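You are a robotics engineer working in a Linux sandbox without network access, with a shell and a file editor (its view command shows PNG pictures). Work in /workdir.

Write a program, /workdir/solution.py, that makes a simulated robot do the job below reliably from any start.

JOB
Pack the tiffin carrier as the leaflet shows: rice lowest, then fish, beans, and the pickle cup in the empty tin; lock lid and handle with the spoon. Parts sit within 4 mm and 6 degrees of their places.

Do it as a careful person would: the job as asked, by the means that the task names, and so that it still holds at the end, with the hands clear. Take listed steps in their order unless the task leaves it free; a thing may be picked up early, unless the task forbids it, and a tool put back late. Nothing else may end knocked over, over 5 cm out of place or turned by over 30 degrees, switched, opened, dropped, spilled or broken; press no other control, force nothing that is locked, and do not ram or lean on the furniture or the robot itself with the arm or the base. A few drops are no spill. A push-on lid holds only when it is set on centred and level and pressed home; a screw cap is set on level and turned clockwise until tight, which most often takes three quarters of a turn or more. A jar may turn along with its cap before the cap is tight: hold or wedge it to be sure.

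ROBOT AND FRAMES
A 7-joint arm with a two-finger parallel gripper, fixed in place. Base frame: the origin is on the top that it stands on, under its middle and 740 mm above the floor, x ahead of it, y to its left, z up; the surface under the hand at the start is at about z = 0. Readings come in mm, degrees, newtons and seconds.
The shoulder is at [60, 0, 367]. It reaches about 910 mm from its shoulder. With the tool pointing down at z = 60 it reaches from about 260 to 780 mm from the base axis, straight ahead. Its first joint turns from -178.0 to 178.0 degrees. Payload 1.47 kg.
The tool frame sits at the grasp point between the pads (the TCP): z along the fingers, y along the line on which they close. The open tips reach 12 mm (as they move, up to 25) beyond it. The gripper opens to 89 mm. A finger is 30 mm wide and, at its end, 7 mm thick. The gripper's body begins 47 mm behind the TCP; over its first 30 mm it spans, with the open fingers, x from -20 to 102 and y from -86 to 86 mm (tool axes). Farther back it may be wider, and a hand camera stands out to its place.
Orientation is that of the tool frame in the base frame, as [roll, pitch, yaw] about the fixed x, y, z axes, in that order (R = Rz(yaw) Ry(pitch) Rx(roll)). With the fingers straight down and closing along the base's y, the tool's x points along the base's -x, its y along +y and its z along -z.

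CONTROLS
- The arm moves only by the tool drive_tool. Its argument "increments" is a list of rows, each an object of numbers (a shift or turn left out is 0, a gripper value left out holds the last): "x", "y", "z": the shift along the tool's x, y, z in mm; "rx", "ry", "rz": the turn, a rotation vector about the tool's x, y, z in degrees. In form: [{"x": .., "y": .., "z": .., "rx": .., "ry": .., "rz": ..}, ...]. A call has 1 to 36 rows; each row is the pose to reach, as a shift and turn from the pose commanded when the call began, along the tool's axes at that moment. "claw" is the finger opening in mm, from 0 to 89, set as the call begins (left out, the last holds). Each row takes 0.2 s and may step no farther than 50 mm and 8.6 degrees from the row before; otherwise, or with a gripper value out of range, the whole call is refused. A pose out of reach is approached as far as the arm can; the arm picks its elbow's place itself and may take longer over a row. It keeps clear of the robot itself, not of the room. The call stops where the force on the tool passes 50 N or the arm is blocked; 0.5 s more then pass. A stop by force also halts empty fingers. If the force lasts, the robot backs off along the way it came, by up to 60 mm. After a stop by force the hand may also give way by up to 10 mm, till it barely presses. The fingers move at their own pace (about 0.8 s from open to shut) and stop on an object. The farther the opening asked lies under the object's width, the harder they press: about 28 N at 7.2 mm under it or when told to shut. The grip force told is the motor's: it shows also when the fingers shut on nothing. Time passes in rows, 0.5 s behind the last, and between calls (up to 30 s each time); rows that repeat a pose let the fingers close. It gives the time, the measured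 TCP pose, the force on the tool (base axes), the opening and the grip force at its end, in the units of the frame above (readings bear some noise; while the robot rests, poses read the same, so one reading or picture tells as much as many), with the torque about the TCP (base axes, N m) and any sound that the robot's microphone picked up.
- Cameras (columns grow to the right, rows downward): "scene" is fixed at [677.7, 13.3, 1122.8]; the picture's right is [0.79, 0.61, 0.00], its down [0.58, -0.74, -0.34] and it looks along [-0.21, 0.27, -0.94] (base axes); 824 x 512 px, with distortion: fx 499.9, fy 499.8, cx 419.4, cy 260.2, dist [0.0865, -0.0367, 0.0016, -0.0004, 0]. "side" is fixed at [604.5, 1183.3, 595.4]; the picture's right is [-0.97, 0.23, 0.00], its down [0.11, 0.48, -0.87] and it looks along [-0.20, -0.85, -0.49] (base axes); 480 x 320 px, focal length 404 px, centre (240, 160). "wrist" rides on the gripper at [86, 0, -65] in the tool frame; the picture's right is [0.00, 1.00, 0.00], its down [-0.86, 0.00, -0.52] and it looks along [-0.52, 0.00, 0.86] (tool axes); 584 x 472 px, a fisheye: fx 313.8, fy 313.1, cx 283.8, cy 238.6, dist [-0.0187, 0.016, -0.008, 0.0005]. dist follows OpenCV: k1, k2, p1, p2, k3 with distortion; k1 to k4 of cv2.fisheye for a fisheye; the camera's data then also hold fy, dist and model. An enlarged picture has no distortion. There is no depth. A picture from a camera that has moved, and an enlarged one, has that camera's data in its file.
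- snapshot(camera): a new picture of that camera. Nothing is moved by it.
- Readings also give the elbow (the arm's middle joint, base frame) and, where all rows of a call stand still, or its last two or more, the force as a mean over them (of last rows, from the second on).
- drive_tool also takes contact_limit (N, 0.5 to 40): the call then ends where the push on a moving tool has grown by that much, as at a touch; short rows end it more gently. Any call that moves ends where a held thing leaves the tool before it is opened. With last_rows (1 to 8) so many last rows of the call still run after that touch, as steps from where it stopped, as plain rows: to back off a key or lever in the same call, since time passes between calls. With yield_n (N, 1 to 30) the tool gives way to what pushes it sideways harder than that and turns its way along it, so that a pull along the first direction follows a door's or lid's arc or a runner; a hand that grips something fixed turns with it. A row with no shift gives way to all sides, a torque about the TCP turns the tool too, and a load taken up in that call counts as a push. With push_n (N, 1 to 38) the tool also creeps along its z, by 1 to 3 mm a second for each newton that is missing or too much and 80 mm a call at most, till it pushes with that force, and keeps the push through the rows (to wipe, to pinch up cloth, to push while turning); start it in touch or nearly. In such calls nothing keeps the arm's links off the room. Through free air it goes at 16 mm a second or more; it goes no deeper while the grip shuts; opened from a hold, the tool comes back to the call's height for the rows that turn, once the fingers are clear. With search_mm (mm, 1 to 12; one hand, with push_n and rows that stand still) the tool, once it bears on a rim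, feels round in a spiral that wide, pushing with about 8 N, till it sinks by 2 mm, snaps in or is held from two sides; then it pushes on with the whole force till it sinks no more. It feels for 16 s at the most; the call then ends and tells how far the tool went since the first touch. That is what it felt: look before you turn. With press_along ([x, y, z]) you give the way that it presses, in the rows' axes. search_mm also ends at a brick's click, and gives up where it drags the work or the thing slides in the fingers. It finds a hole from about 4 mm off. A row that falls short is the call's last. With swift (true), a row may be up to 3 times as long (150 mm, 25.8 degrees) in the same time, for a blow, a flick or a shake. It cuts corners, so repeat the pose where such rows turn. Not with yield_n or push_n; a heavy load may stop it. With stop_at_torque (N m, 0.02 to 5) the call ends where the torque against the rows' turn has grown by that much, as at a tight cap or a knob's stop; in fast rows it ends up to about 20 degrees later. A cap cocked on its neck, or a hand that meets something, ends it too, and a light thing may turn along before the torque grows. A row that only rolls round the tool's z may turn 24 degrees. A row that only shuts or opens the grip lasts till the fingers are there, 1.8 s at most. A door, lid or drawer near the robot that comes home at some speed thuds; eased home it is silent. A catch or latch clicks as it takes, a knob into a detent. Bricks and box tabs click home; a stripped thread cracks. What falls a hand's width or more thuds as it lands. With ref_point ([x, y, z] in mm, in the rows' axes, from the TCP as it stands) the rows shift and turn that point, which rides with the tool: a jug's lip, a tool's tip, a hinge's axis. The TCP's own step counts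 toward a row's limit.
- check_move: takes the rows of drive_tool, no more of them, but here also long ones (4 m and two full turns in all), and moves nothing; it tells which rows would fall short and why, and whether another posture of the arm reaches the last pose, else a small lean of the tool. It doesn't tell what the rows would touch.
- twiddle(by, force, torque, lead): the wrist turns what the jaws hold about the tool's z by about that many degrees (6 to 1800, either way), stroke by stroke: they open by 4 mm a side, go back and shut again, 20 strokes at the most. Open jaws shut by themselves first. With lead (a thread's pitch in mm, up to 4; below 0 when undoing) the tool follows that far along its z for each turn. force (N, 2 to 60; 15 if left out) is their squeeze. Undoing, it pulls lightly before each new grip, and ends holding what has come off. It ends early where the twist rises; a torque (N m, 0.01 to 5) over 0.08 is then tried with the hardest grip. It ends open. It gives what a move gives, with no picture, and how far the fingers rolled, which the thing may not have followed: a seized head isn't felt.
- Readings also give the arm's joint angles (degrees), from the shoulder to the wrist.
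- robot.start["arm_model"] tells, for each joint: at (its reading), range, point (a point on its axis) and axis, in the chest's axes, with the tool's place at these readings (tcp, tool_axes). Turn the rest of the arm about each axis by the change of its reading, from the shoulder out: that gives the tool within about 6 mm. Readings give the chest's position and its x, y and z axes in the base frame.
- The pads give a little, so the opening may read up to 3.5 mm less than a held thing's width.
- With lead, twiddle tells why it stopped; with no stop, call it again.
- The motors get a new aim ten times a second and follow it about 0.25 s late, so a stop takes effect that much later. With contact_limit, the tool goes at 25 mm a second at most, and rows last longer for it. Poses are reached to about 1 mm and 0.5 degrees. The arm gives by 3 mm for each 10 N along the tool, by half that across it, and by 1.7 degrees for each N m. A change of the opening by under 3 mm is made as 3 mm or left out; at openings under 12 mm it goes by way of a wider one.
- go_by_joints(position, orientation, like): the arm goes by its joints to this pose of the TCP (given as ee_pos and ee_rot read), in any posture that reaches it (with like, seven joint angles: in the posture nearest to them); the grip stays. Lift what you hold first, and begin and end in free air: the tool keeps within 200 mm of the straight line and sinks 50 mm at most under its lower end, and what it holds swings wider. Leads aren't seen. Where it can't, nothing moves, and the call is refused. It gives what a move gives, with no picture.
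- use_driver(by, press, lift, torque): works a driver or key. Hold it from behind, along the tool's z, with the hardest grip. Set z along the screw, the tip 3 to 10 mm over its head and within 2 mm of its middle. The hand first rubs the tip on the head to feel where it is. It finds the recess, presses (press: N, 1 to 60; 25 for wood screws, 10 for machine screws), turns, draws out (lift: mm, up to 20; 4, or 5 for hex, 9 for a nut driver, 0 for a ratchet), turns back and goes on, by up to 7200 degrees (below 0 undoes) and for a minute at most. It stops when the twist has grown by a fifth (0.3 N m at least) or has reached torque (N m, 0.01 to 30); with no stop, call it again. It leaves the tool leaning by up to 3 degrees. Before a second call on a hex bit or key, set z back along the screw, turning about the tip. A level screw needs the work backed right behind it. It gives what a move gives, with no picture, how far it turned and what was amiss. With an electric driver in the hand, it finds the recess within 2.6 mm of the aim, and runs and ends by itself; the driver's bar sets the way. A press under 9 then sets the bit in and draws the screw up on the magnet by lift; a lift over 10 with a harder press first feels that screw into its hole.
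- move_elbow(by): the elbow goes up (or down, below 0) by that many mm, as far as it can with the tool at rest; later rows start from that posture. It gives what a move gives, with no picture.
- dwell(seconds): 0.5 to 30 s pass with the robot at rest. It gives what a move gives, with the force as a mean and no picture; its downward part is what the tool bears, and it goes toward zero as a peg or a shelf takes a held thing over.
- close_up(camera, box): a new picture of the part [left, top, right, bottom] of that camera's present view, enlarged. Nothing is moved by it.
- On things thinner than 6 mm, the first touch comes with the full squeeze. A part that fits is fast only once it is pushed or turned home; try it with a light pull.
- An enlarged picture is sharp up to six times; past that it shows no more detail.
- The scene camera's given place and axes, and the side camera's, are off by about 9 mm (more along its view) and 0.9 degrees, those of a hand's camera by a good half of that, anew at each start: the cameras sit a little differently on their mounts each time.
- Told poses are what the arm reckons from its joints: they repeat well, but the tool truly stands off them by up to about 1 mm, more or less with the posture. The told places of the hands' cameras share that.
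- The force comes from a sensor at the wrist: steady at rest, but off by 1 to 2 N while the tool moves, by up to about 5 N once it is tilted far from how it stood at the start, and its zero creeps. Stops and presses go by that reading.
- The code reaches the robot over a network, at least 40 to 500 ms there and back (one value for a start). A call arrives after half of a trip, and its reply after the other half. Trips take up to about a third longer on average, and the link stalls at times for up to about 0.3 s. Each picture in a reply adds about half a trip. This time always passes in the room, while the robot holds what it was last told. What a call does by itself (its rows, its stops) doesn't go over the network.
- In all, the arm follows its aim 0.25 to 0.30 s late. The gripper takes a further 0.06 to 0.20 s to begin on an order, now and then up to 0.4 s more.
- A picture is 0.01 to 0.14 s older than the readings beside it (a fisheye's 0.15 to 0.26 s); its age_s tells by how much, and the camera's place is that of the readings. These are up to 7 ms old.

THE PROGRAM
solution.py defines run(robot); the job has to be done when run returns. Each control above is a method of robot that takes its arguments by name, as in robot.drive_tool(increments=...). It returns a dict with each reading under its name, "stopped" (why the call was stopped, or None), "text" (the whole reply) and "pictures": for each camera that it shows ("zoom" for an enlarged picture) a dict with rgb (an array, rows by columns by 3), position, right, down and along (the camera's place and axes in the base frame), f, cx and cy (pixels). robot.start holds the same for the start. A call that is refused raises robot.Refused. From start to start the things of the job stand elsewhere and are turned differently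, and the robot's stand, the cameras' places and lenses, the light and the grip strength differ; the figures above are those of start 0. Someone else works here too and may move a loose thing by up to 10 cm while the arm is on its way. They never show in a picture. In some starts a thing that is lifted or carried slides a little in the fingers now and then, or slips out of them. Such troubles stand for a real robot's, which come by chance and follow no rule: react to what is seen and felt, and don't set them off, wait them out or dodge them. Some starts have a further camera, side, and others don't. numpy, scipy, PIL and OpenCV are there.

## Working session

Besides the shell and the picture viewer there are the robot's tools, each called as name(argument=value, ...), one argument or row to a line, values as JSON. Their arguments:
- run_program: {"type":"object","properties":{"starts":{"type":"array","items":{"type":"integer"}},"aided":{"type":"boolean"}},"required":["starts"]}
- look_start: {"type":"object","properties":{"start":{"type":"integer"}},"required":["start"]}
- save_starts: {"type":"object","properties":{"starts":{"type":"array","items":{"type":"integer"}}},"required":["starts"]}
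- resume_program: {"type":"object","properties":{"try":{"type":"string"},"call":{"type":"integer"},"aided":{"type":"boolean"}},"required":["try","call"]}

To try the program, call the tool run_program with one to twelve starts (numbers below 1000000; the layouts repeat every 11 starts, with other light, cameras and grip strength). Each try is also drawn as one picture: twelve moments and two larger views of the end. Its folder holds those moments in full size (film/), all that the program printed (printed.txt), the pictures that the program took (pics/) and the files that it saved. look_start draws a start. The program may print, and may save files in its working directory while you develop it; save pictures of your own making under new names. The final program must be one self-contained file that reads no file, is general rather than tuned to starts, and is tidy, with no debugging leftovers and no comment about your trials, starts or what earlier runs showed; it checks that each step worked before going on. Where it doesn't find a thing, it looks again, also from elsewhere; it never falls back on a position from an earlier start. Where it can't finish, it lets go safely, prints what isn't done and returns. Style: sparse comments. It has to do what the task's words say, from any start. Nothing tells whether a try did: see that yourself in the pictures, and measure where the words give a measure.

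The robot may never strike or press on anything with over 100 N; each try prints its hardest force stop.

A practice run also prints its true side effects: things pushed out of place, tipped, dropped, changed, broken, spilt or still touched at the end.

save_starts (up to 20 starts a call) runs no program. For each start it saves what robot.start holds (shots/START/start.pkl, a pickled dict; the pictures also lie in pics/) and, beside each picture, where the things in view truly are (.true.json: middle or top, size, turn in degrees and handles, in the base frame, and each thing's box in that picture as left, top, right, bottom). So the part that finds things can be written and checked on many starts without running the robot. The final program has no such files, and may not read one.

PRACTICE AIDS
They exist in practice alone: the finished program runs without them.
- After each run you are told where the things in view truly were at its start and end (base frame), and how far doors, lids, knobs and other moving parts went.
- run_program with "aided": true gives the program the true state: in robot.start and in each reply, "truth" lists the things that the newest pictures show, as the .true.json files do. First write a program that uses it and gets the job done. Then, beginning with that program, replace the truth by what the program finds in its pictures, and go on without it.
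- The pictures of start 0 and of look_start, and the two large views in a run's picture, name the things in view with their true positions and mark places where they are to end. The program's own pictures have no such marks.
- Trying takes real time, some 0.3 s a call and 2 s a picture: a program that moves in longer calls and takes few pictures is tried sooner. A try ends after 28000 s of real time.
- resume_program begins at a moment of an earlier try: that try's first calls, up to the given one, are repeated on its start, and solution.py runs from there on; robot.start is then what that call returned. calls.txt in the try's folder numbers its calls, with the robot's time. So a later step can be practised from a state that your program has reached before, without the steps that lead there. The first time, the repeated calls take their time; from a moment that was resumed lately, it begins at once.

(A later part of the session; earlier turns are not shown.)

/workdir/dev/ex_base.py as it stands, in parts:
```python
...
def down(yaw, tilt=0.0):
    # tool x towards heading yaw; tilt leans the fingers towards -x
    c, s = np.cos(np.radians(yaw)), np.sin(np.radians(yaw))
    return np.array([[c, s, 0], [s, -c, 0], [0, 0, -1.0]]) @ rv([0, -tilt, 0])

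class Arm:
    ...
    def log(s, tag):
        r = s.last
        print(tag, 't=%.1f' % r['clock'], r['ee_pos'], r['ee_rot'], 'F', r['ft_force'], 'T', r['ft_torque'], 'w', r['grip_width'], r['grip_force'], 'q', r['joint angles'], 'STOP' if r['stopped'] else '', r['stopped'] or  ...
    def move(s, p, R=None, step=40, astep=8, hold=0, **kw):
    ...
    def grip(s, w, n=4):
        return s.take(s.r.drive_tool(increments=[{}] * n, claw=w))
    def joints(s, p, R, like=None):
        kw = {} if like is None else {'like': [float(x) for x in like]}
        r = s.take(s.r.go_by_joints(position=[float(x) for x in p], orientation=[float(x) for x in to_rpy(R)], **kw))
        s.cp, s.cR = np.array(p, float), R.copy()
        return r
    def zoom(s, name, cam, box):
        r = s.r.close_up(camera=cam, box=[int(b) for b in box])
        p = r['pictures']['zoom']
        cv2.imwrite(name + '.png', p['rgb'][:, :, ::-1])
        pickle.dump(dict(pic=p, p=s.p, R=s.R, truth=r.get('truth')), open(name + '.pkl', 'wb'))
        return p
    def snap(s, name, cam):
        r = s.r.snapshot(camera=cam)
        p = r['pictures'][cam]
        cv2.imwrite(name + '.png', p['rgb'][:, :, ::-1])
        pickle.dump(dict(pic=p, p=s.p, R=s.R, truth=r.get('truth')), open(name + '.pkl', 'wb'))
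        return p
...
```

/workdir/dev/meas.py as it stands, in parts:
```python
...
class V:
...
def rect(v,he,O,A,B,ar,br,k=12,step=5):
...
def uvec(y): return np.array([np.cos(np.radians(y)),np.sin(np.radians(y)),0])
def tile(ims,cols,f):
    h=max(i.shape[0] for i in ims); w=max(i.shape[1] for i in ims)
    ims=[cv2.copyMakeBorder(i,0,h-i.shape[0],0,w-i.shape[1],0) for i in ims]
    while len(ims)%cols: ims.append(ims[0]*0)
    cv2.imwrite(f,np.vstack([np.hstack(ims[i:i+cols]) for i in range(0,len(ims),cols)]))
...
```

View /workdir/pics/a.png

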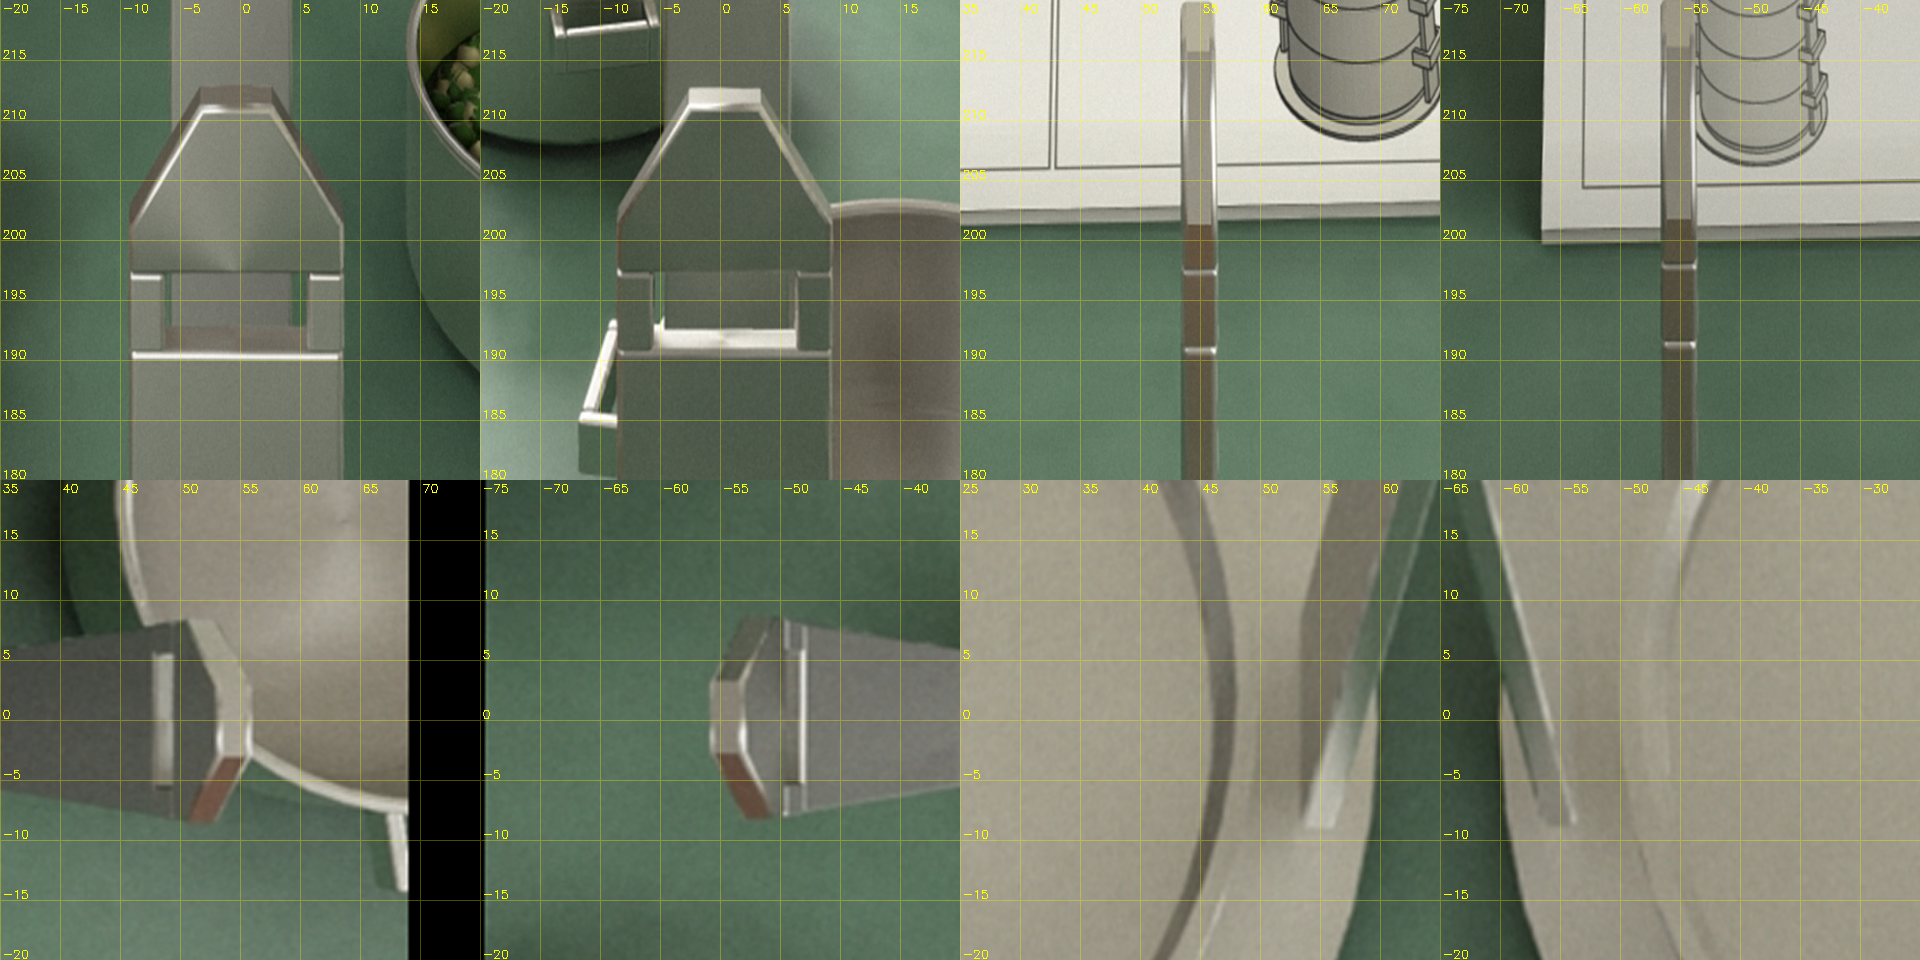

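```bash
cd /workdir/dev; cat > r2.py <<'EOF'
from meas import *
D='../runs/005_start3/'; he=np.load('he5.npy')
v=lambda n:V(D+n+'.pkl')
c=np.array([386.0,-80.4,0]); u,w=uvec(79),uvec(169)
l=np.array([181,-150.,0]); lu,lw=uvec(91),uvec(181)
k=8
ims=[rect(v('rice0'),he,c+37*Z,u,w,(30,90),(-30,30),k),
rect(v('rice0'),he,c+37*Z,u,w,(-90,-30),(-30,30),k),
rect(v('rice5'),he,c-61.5*u,w,Z,(-30,30),(-5,55),k),
rect(v('rice6'),he,c-13.5*w,u,Z,(20,80),(-5,55),k),
rect(v('lid1'),he,l-13.5*lw,lu,Z,(20,80),(-15,45),k),
rect(v('lid1'),he,l-13.5*lw,lu,Z,(-80,-20),(-15,45),k),
rect(v('lid1'),he,l,lu,Z,(-30,30),(-15,45),k),
rect(V('../runs/004_start3/lid_0.pkl'),he,l+25*Z,lu,lw,(-30,30),(-30,30),k),
rect(V('../runs/004_start3/lid_0.pkl'),he,l+10*Z,lu,lw,(20,80),(-30,30),k),
rect(V('../runs/004_start3/lid_0.pkl'),he,l+10*Z,lu,lw,(-80,-20),(-30,30),k),
rect(v('rice5'),he,c+48*u,w,Z,(-30,30),(-5,55),k),
rect(v('rice5'),he,c-50*u,w,Z,(-30,30),(-5,55),k),
]
tile(ims,4,'../pics/a.png')
s=np.array([617,8.,0]); u,w=uvec(43),uvec(133)
k=9
ims=[rect(v('spoon0'),he,s+23*Z,u,w,(-100,100),(-25,25),k),rect(v('spoon1'),he,s+23*Z,u,w,(-100,100),(-25,25),k),rect(v('spoon3'),he,s-4.5*w,u,Z,(-100,100),(-5,35),k)]
tile(ims,1,'../pics/b.png')
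EOF
python3 r2.py
```

```text
(no output)
```

View /workdir/pics/a.png

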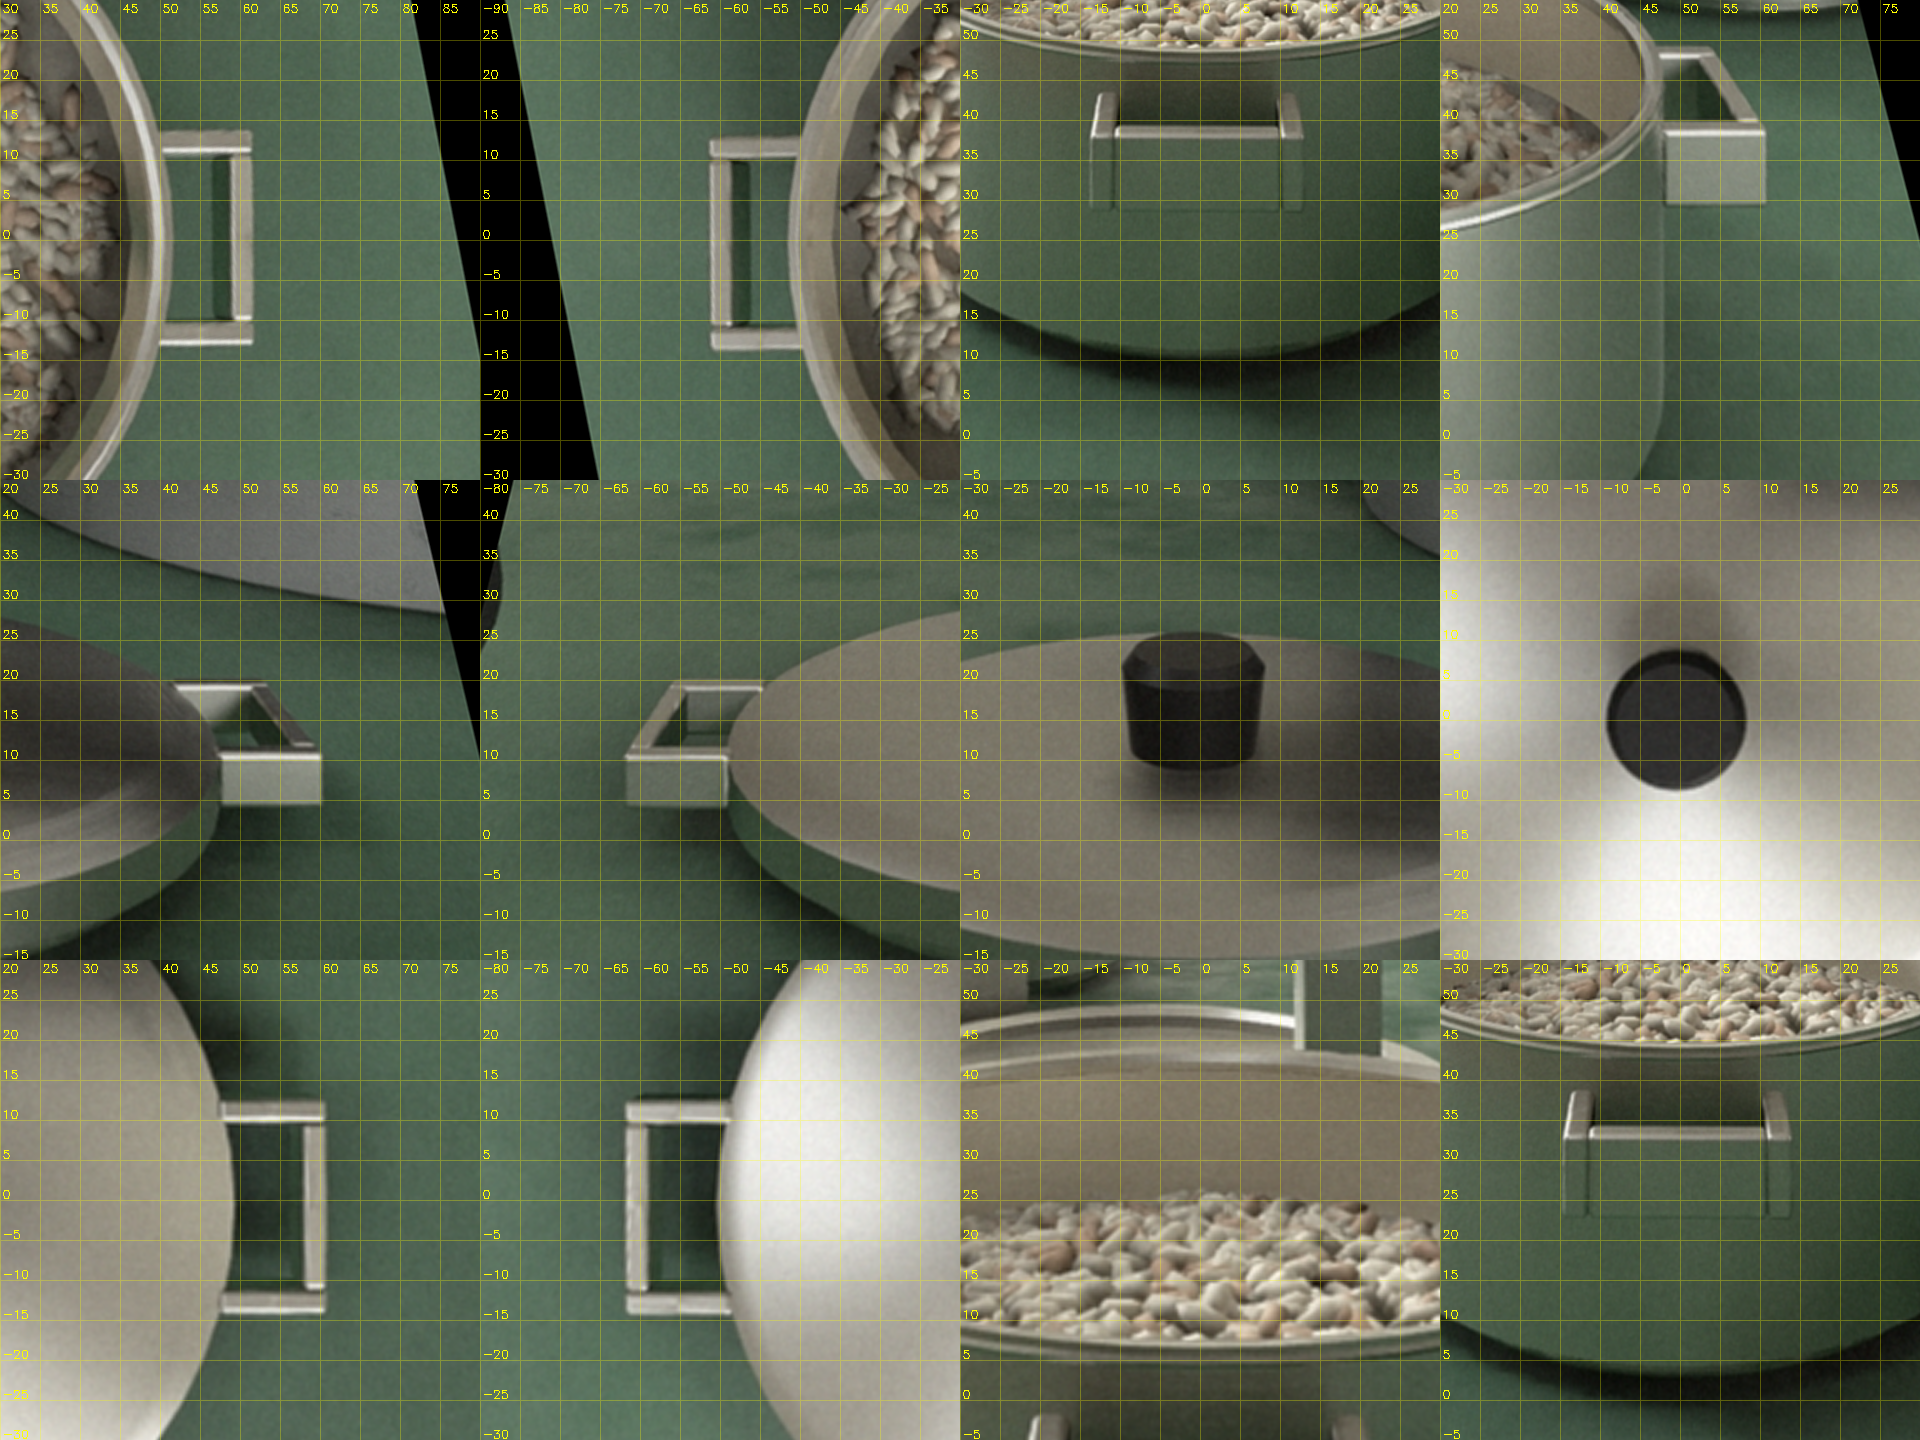

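View /workdir/pics/b.png

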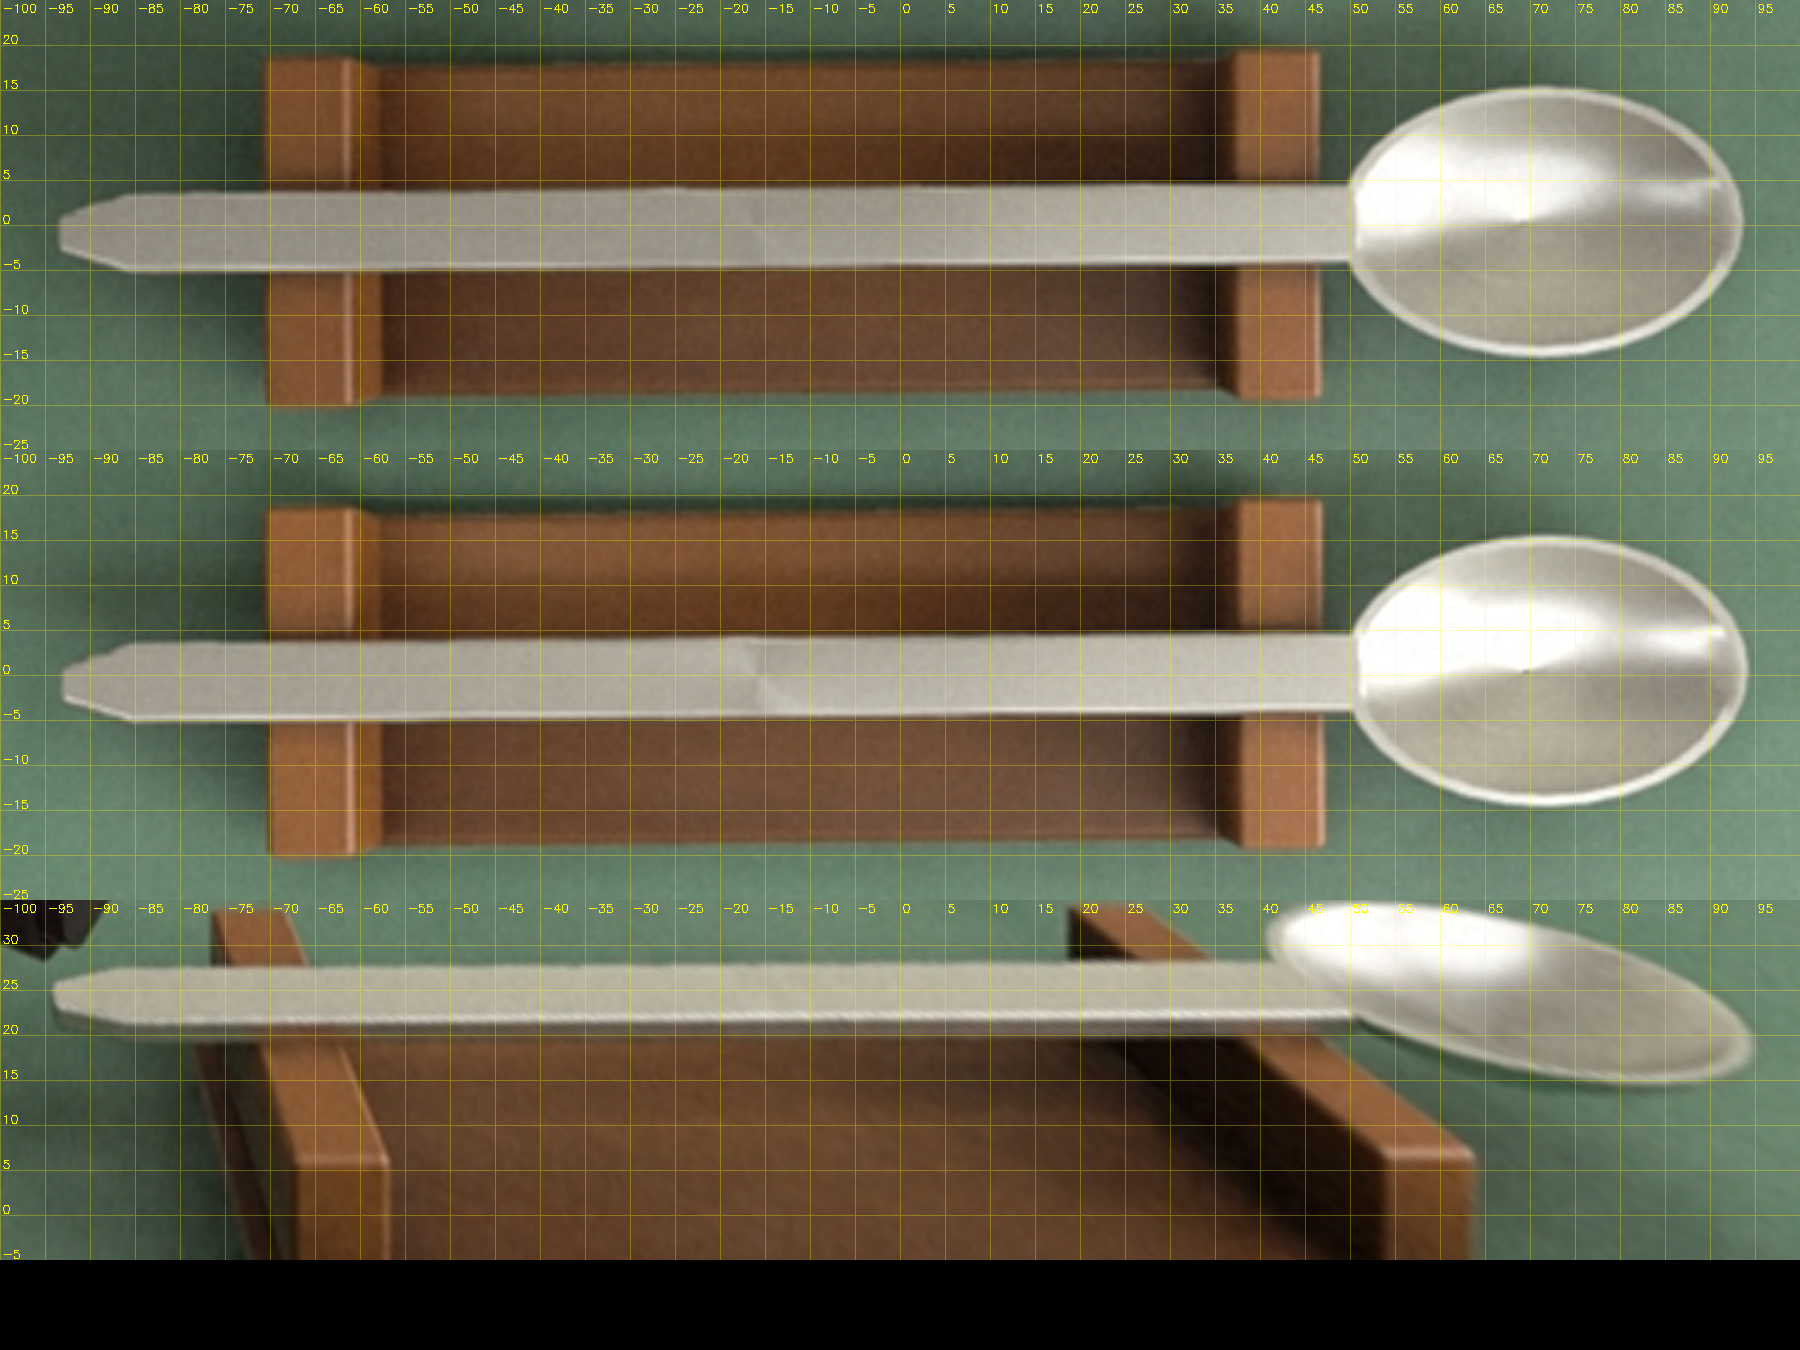

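```bash
cd /workdir/dev; cat > ex3.py <<'EOF'
def wrap(a): return (a + 180) % 360 - 180
def uvec(y): return np.array([np.cos(np.radians(y)), np.sin(np.radians(y)), 0])
def az(p): return np.degrees(np.arctan2(p[1], p[0] - 60))
Z = np.array([0, 0, 1.])
def run(robot):
    a = Arm(robot)
    T = {t['name']: t for t in robot.start['truth']}
    def pix(cam, P):
        p = robot.start['pictures'][cam]; d = np.array(P) - p['position']
        return p['cx'] + p['f'] * (d @ p['right']) / (d @ p['along']), p['cy'] + p['f'] * (d @ p['down']) / (d @ p['along']), p['f'] / (d @ p['along'])
    def side(name, P, half=120, cam='side'):
        u, v, k = pix(cam, P); h = half * k
        H, W = robot.start['pictures'][cam]['rgb'].shape[:2]
        try: a.zoom(name, cam, [max(0, u - 1.5 * h), max(0, v - h), min(W, u + 1.5 * h), min(H, v + h)])
        except Exception as e: print(e)
    def truth(n):
        r = robot.snapshot(camera='scene')
        print({t['name']: (t['centre'], t['yaw'], t['tilt'], t['foot_top_z']) for t in r['truth'] if t['name'] in n})
    def transit(p, yaw, z=300, tilt=0):
        a.move([a.p[0], a.p[1], z])
        y0 = np.degrees(np.arctan2(a.cR[1, 0], a.cR[0, 0]))
        j0, j1 = wrap(az(a.p) - y0), wrap(az(p) - yaw); p0 = a.p.copy()
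        for s in (0.34, 0.67, 1):
            q = p0 + (np.array([p[0], p[1], z]) - p0) * s
            a.move(q, down(az(q) - (j0 + (j1 - j0) * s), tilt * s))
    def best(p, yaws): return min(yaws, key=lambda y: abs(wrap(az(p) - y)))
    def touch(z, lim=6, step=4):
        r = a.move([a.cp[0], a.cp[1], z], step=step, contact_limit=lim); a.log('touch'); return r
    a.move([a.p[0], a.p[1], 350])
    a.joints([450, -90, 350], down(0), like=[-12, -10, 0, 120, 0, 70, -12]); a.log('j')
    fc = np.array(T['carrier frame']['centre']) * [1, 1, 0]; fy = T['carrier frame']['yaw']
    for i, n in enumerate(['rice tin', 'chilli fish tin', 'bean tin', 'empty tin']):
        c = np.array(T[n]['centre']) * [1, 1, 0]; y = best(c, [T[n]['yaw'], T[n]['yaw'] + 180])
        s = max([1, -1], key=lambda s: np.linalg.norm(c + s * 48 * uvec(y + 90) - fc))
        g = c + s * 48 * uvec(y + 90)
        transit(g, y); a.grip(26); a.move(g + 90 * Z); touch(45 + 25 - 16); a.grip(0, 5); a.log('grip ' + n)
        side('t%d_0' % i, c + 80 * Z, 100)
        a.move(g + 90 * Z, step=10, hold=3); a.log('lift'); truth([n]); a.snap('t%d_1' % i, 'wrist'); side('t%d_2' % i, c + 80 * Z, 100)
        y2 = best(fc, [fy, fy + 180]); g = fc + s * 48 * uvec(y2 + 90)
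        transit(g, y2, 285); a.move(g + 280 * Z, hold=3); a.log('hover'); a.snap('t%d_3' % i, 'wrist'); truth([n, 'carrier frame']); side('t%d_4' % i, fc + 230 * Z, 130)
        r = touch(190)
        a.snap('t%d_5' % i, 'wrist')
        if not r['stopped']: touch(50)
        side('t%d_6' % i, fc + 130 * Z, 150); a.snap('t%d_7' % i, 'wrist'); truth([n, 'carrier frame'])
        a.grip(18, 4); a.log('open'); a.move([a.p[0], a.p[1], 290], step=20); truth([n, 'carrier frame'])
    n = 'pickle cup'; c = np.array(T[n]['centre']) * [1, 1, 0]
    transit(c, az(c)); a.grip(66); a.move(c + 80 * Z); touch(36); a.grip(42, 5); a.log('grip ' + n)
    a.move(c + 80 * Z, step=10, hold=3); a.log('lift'); truth([n]); a.snap('c_1', 'wrist')
    y2 = best(fc, [fy + 45, fy + 135, fy + 225, fy + 315])
    transit(fc, y2, 285); a.move(fc + 260 * Z); a.snap('c_3', 'wrist'); touch(150, 4); side('c_6', fc + 190 * Z, 100); a.snap('c_7', 'wrist'); truth([n, 'carrier frame'])
    a.grip(56, 4); a.log('open'); a.move([a.p[0], a.p[1], 290], step=20); truth([n, 'carrier frame'])
    n = 'carrier lid'; c = np.array(T[n]['centre']) * [1, 1, 0]; y = best(c, [T[n]['yaw'] + 90, T[n]['yaw'] + 270])
    transit(c, y); a.grip(40); a.move(c + 80 * Z); touch(39); a.grip(0, 5); a.log('grip ' + n)
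    a.move(c + 80 * Z, step=10, hold=3); a.log('lift'); truth([n]); a.snap('l_1', 'wrist')
    y2 = best(fc, [fy + 90, fy + 270])
    transit(fc, y2, 285); a.move(fc + 265 * Z); a.snap('l_3', 'wrist'); touch(180, 6); side('l_6', fc + 190 * Z, 100); a.snap('l_7', 'wrist'); truth([n, 'carrier frame'])
    a.grip(36, 4); a.log('open'); a.move([a.p[0], a.p[1], 290], step=20); truth([n, 'carrier frame'])
    n = 'carrying handle'; c = np.array(T[n]['centre']) * [1, 1, 0]; y = best(c, [T[n]['yaw'], T[n]['yaw'] + 180])
    transit(c * .97, y, 250); a.grip(40); a.move(c + 130 * Z); a.snap('h_0', 'wrist'); touch(66); a.grip(0, 5); a.log('grip ' + n)
    a.move(c + 110 * Z, step=10, hold=3); a.log('lift'); truth([n]); a.snap('h_1', 'wrist'); side('h_2', c + 80 * Z, 80)
    a.move(c * .95 + 200 * Z)
    y2 = best(fc, [fy, fy + 180])
    transit(fc, y2, 310); a.move(fc + 295 * Z); a.snap('h_3', 'wrist'); touch(220, 6); side('h_6', fc + 190 * Z, 100); a.snap('h_7', 'wrist'); truth([n, 'carrier frame'])
    a.grip(36, 4); a.log('open'); a.move([a.p[0], a.p[1], 310], step=20); truth([n, 'carrier frame'])
    side('h_8', fc + 190 * Z, 60)
    n = 'locking spoon'; c = np.array(T[n]['centre']) * [1, 1, 0]; y = T[n]['yaw']; g = c + 72 * uvec(y)
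    transit(g, y, 310, 15); a.grip(50); R = a.cR; g = g + 21 * Z - R[:, 2] * 14
    a.move(g + 40 * Z); a.snap('s_0', 'wrist'); touch(g[2]); a.grip(0, 5); a.log('grip ' + n)
    a.move(g + 40 * Z, step=10, hold=3); a.log('lift'); truth([n]); a.snap('s_1', 'wrist'); side('s_2', c + 60 * Z, 80)
    a.zoom('s_3', 'wrist', [184, 272, 384, 472])
EOF
cat ex_base.py ex3.py > ../solution.py
```

```text
(no output)
```

run_program(
  starts=[10],
  aided=true,
)

```text
start 10: the program ran to its end; ended at 264 s after 212 calls; force stops 0; side effects: none; picture: runs/006_start10/film.png
truly, at the start (base frame, mm): carrier frame middle [369.0, 171.0, 106.0], turned -75.0 degrees; rice tin middle [521.0, -22.0, 23.0], turned -158.0 degrees; chilli fish tin middle [491.0, 418.0, 23.0], turned -95.0 degrees; bean tin middle [293.0, 18.0, 23.0], turned 90.0 degrees; empty tin middle [345.0, 362.0, 23.0], turned 94.0 degrees; pickle cup middle [549.0, -144.0, 15.0], turned 93.0 degrees; carrier lid middle [268.0, -167.0, 13.0], turned 92.0 degrees; carrying handle middle [482.0, 570.0, 30.0], turned -10.0 degrees; locking spoon middle [529.0, 232.0, 19.0], turned 94.0 degrees; spoon rest middle [530.0, 220.0, 10.0], turned 94.0 degrees
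truly, at the end (base frame, mm): carrier frame middle [369.0, 171.0, 106.0], turned -75.0 degrees; rice tin middle [370.0, 171.0, 27.0], turned -74.0 degrees; chilli fish tin middle [369.0, 171.0, 67.0], turned -75.0 degrees; bean tin middle [368.0, 171.0, 107.0], turned 106.0 degrees; empty tin middle [368.0, 172.0, 147.0], turned 106.0 degrees; pickle cup middle [369.0, 170.0, 144.0], turned 169.0 degrees; carrier lid middle [369.0, 172.0, 177.0], turned 81.0 degrees; carrying handle middle [368.0, 170.0, 207.0], turned 105.0 degrees; locking spoon middle [529.0, 232.0, 19.0], turned 94.0 degrees; spoon rest middle [530.0, 220.0, 10.0], turned 94.0 degrees; leaflet middle [144.0, 366.0, 133.0], turned 91.0 degrees
1, 0.01, 0.02]
grip_width: 16.8
grip_force: 23.0
joint angles: [119.3, 83.0, -110.5, 141.4, 69.7, 96.8, -129.5]
elbow: [-38.1, 276.1, 421.1]
joints allow a turn about the tool's z of: [310.0, 0.0]
chest position: [-0.1, -0.1, 367.0]
chest axes: [[1.0, 0.0, 0.0], [0.0, 1.0, 0.0], [0.0, 0.0, 1.0]]
stopped in row 16: the force on the tool changed by as much as was asked; the commanded pose now lies on the row's line, as far along as the tool got
touch t=246.5 [368.2, 170.8, 243.2] [179.7, 0.0, 104.9] F [0.5, 0.1, 1.0] T [0.01, 0.01, 0.02] w 16.8 23.0 q [119.3, 83.0, -110.5, 141.4, 69.7, 96.8, -129.5] STOP stopped in row 16: the force on the tool changed by as much as was asked; the commanded pose now lies on the row's line, as far along as the tool got []
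{'carrier frame': ([369.0, 171.0, 106.0], -75.0, 0, [0.0, 212.0]), 'carrying handle': ([368.0, 170.0, 207.0], 105.0, 0, [177.0, 238.0])}
open t=248.6 [368.2, 170.9, 243.2] [179.7, 0.0, 104.9] F [0.1, 0.0, 0.4] T [0.01, 0.03, 0.0] w 35.5 0.0 q [119.3, 83.0, -110.5, 141.3, 69.7, 96.8, -129.5]   []
{'carrier frame': ([369.0, 171.0, 106.0], -75.0, 0, [0.0, 212.0]), 'carrying handle': ([368.0, 170.0, 207.0], 105.0, 0, [177.0, 238.0])}
TEXT clock: 259.6
ee_pos: [525.5, 312.5, 72.5]
ee_rot: [179.8, 13.9, 93.9]
ft_force: [0.1, -0.1, -0.1]
ft_torque: [0.01, 0.03, 0.0]
grip_width: 49.5
grip_force: 0.0
joint angles: [91.5, 92.0, -83.7, 91.6, 78.2, 82.8, -92.6]
elbow: [104.0, 294.2, 351.1]
joints allow a turn about the tool's z of: [260.0, -80.0]
the upper arm leant on something, up to 53 N
chest position: [-0.1, -0.1, 367.0]
chest axes: [[1.0, 0.0, 0.0], [0.0, 1.0, 0.0], [0.0, 0.0, 1.0]]
hardest press of base, trunk or arm so far: 53 N
stops so far: 1
stopped in row 5: the arm was blocked (upper arm on something outside); the commanded pose is now the measured one
touch t=259.6 [525.5, 312.5, 72.5] [179.8, 13.9, 93.9] F [0.1, -0.1, -0.1] T [0.01, 0.03, 0.0] w 49.5 0.0 q [91.5, 92.0, -83.7, 91.6, 78.2, 82.8, -92.6] STOP stopped in row 5: the arm was blocked (upper arm on something outside); the commanded pose is now the measured one []
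grip locking spoon t=261.8 [525.5, 312.4, 72.5] [179.8, 13.9, 93.9] F [0.0, 0.0, 0.1] T [0.01, 0.01, 0.0] w 0.0 17.2 q [91.6, 92.0, -83.7, 91.6, 78.3, 82.8, -92.5]   []
lift t=263.2 [523.6, 307.5, 74.6] [179.8, 13.9, 93.8] F [0.2, 0.0, 0.1] T [0.01, 0.04, -0.01] w 0.0 17.1 q [92.2, 91.7, -83.7, 93.0, 78.2, 82.6, -93.3]   []
{'locking spoon': ([529.0, 232.0, 19.0], 94.0, 0, [15.0, 23.0])}
```

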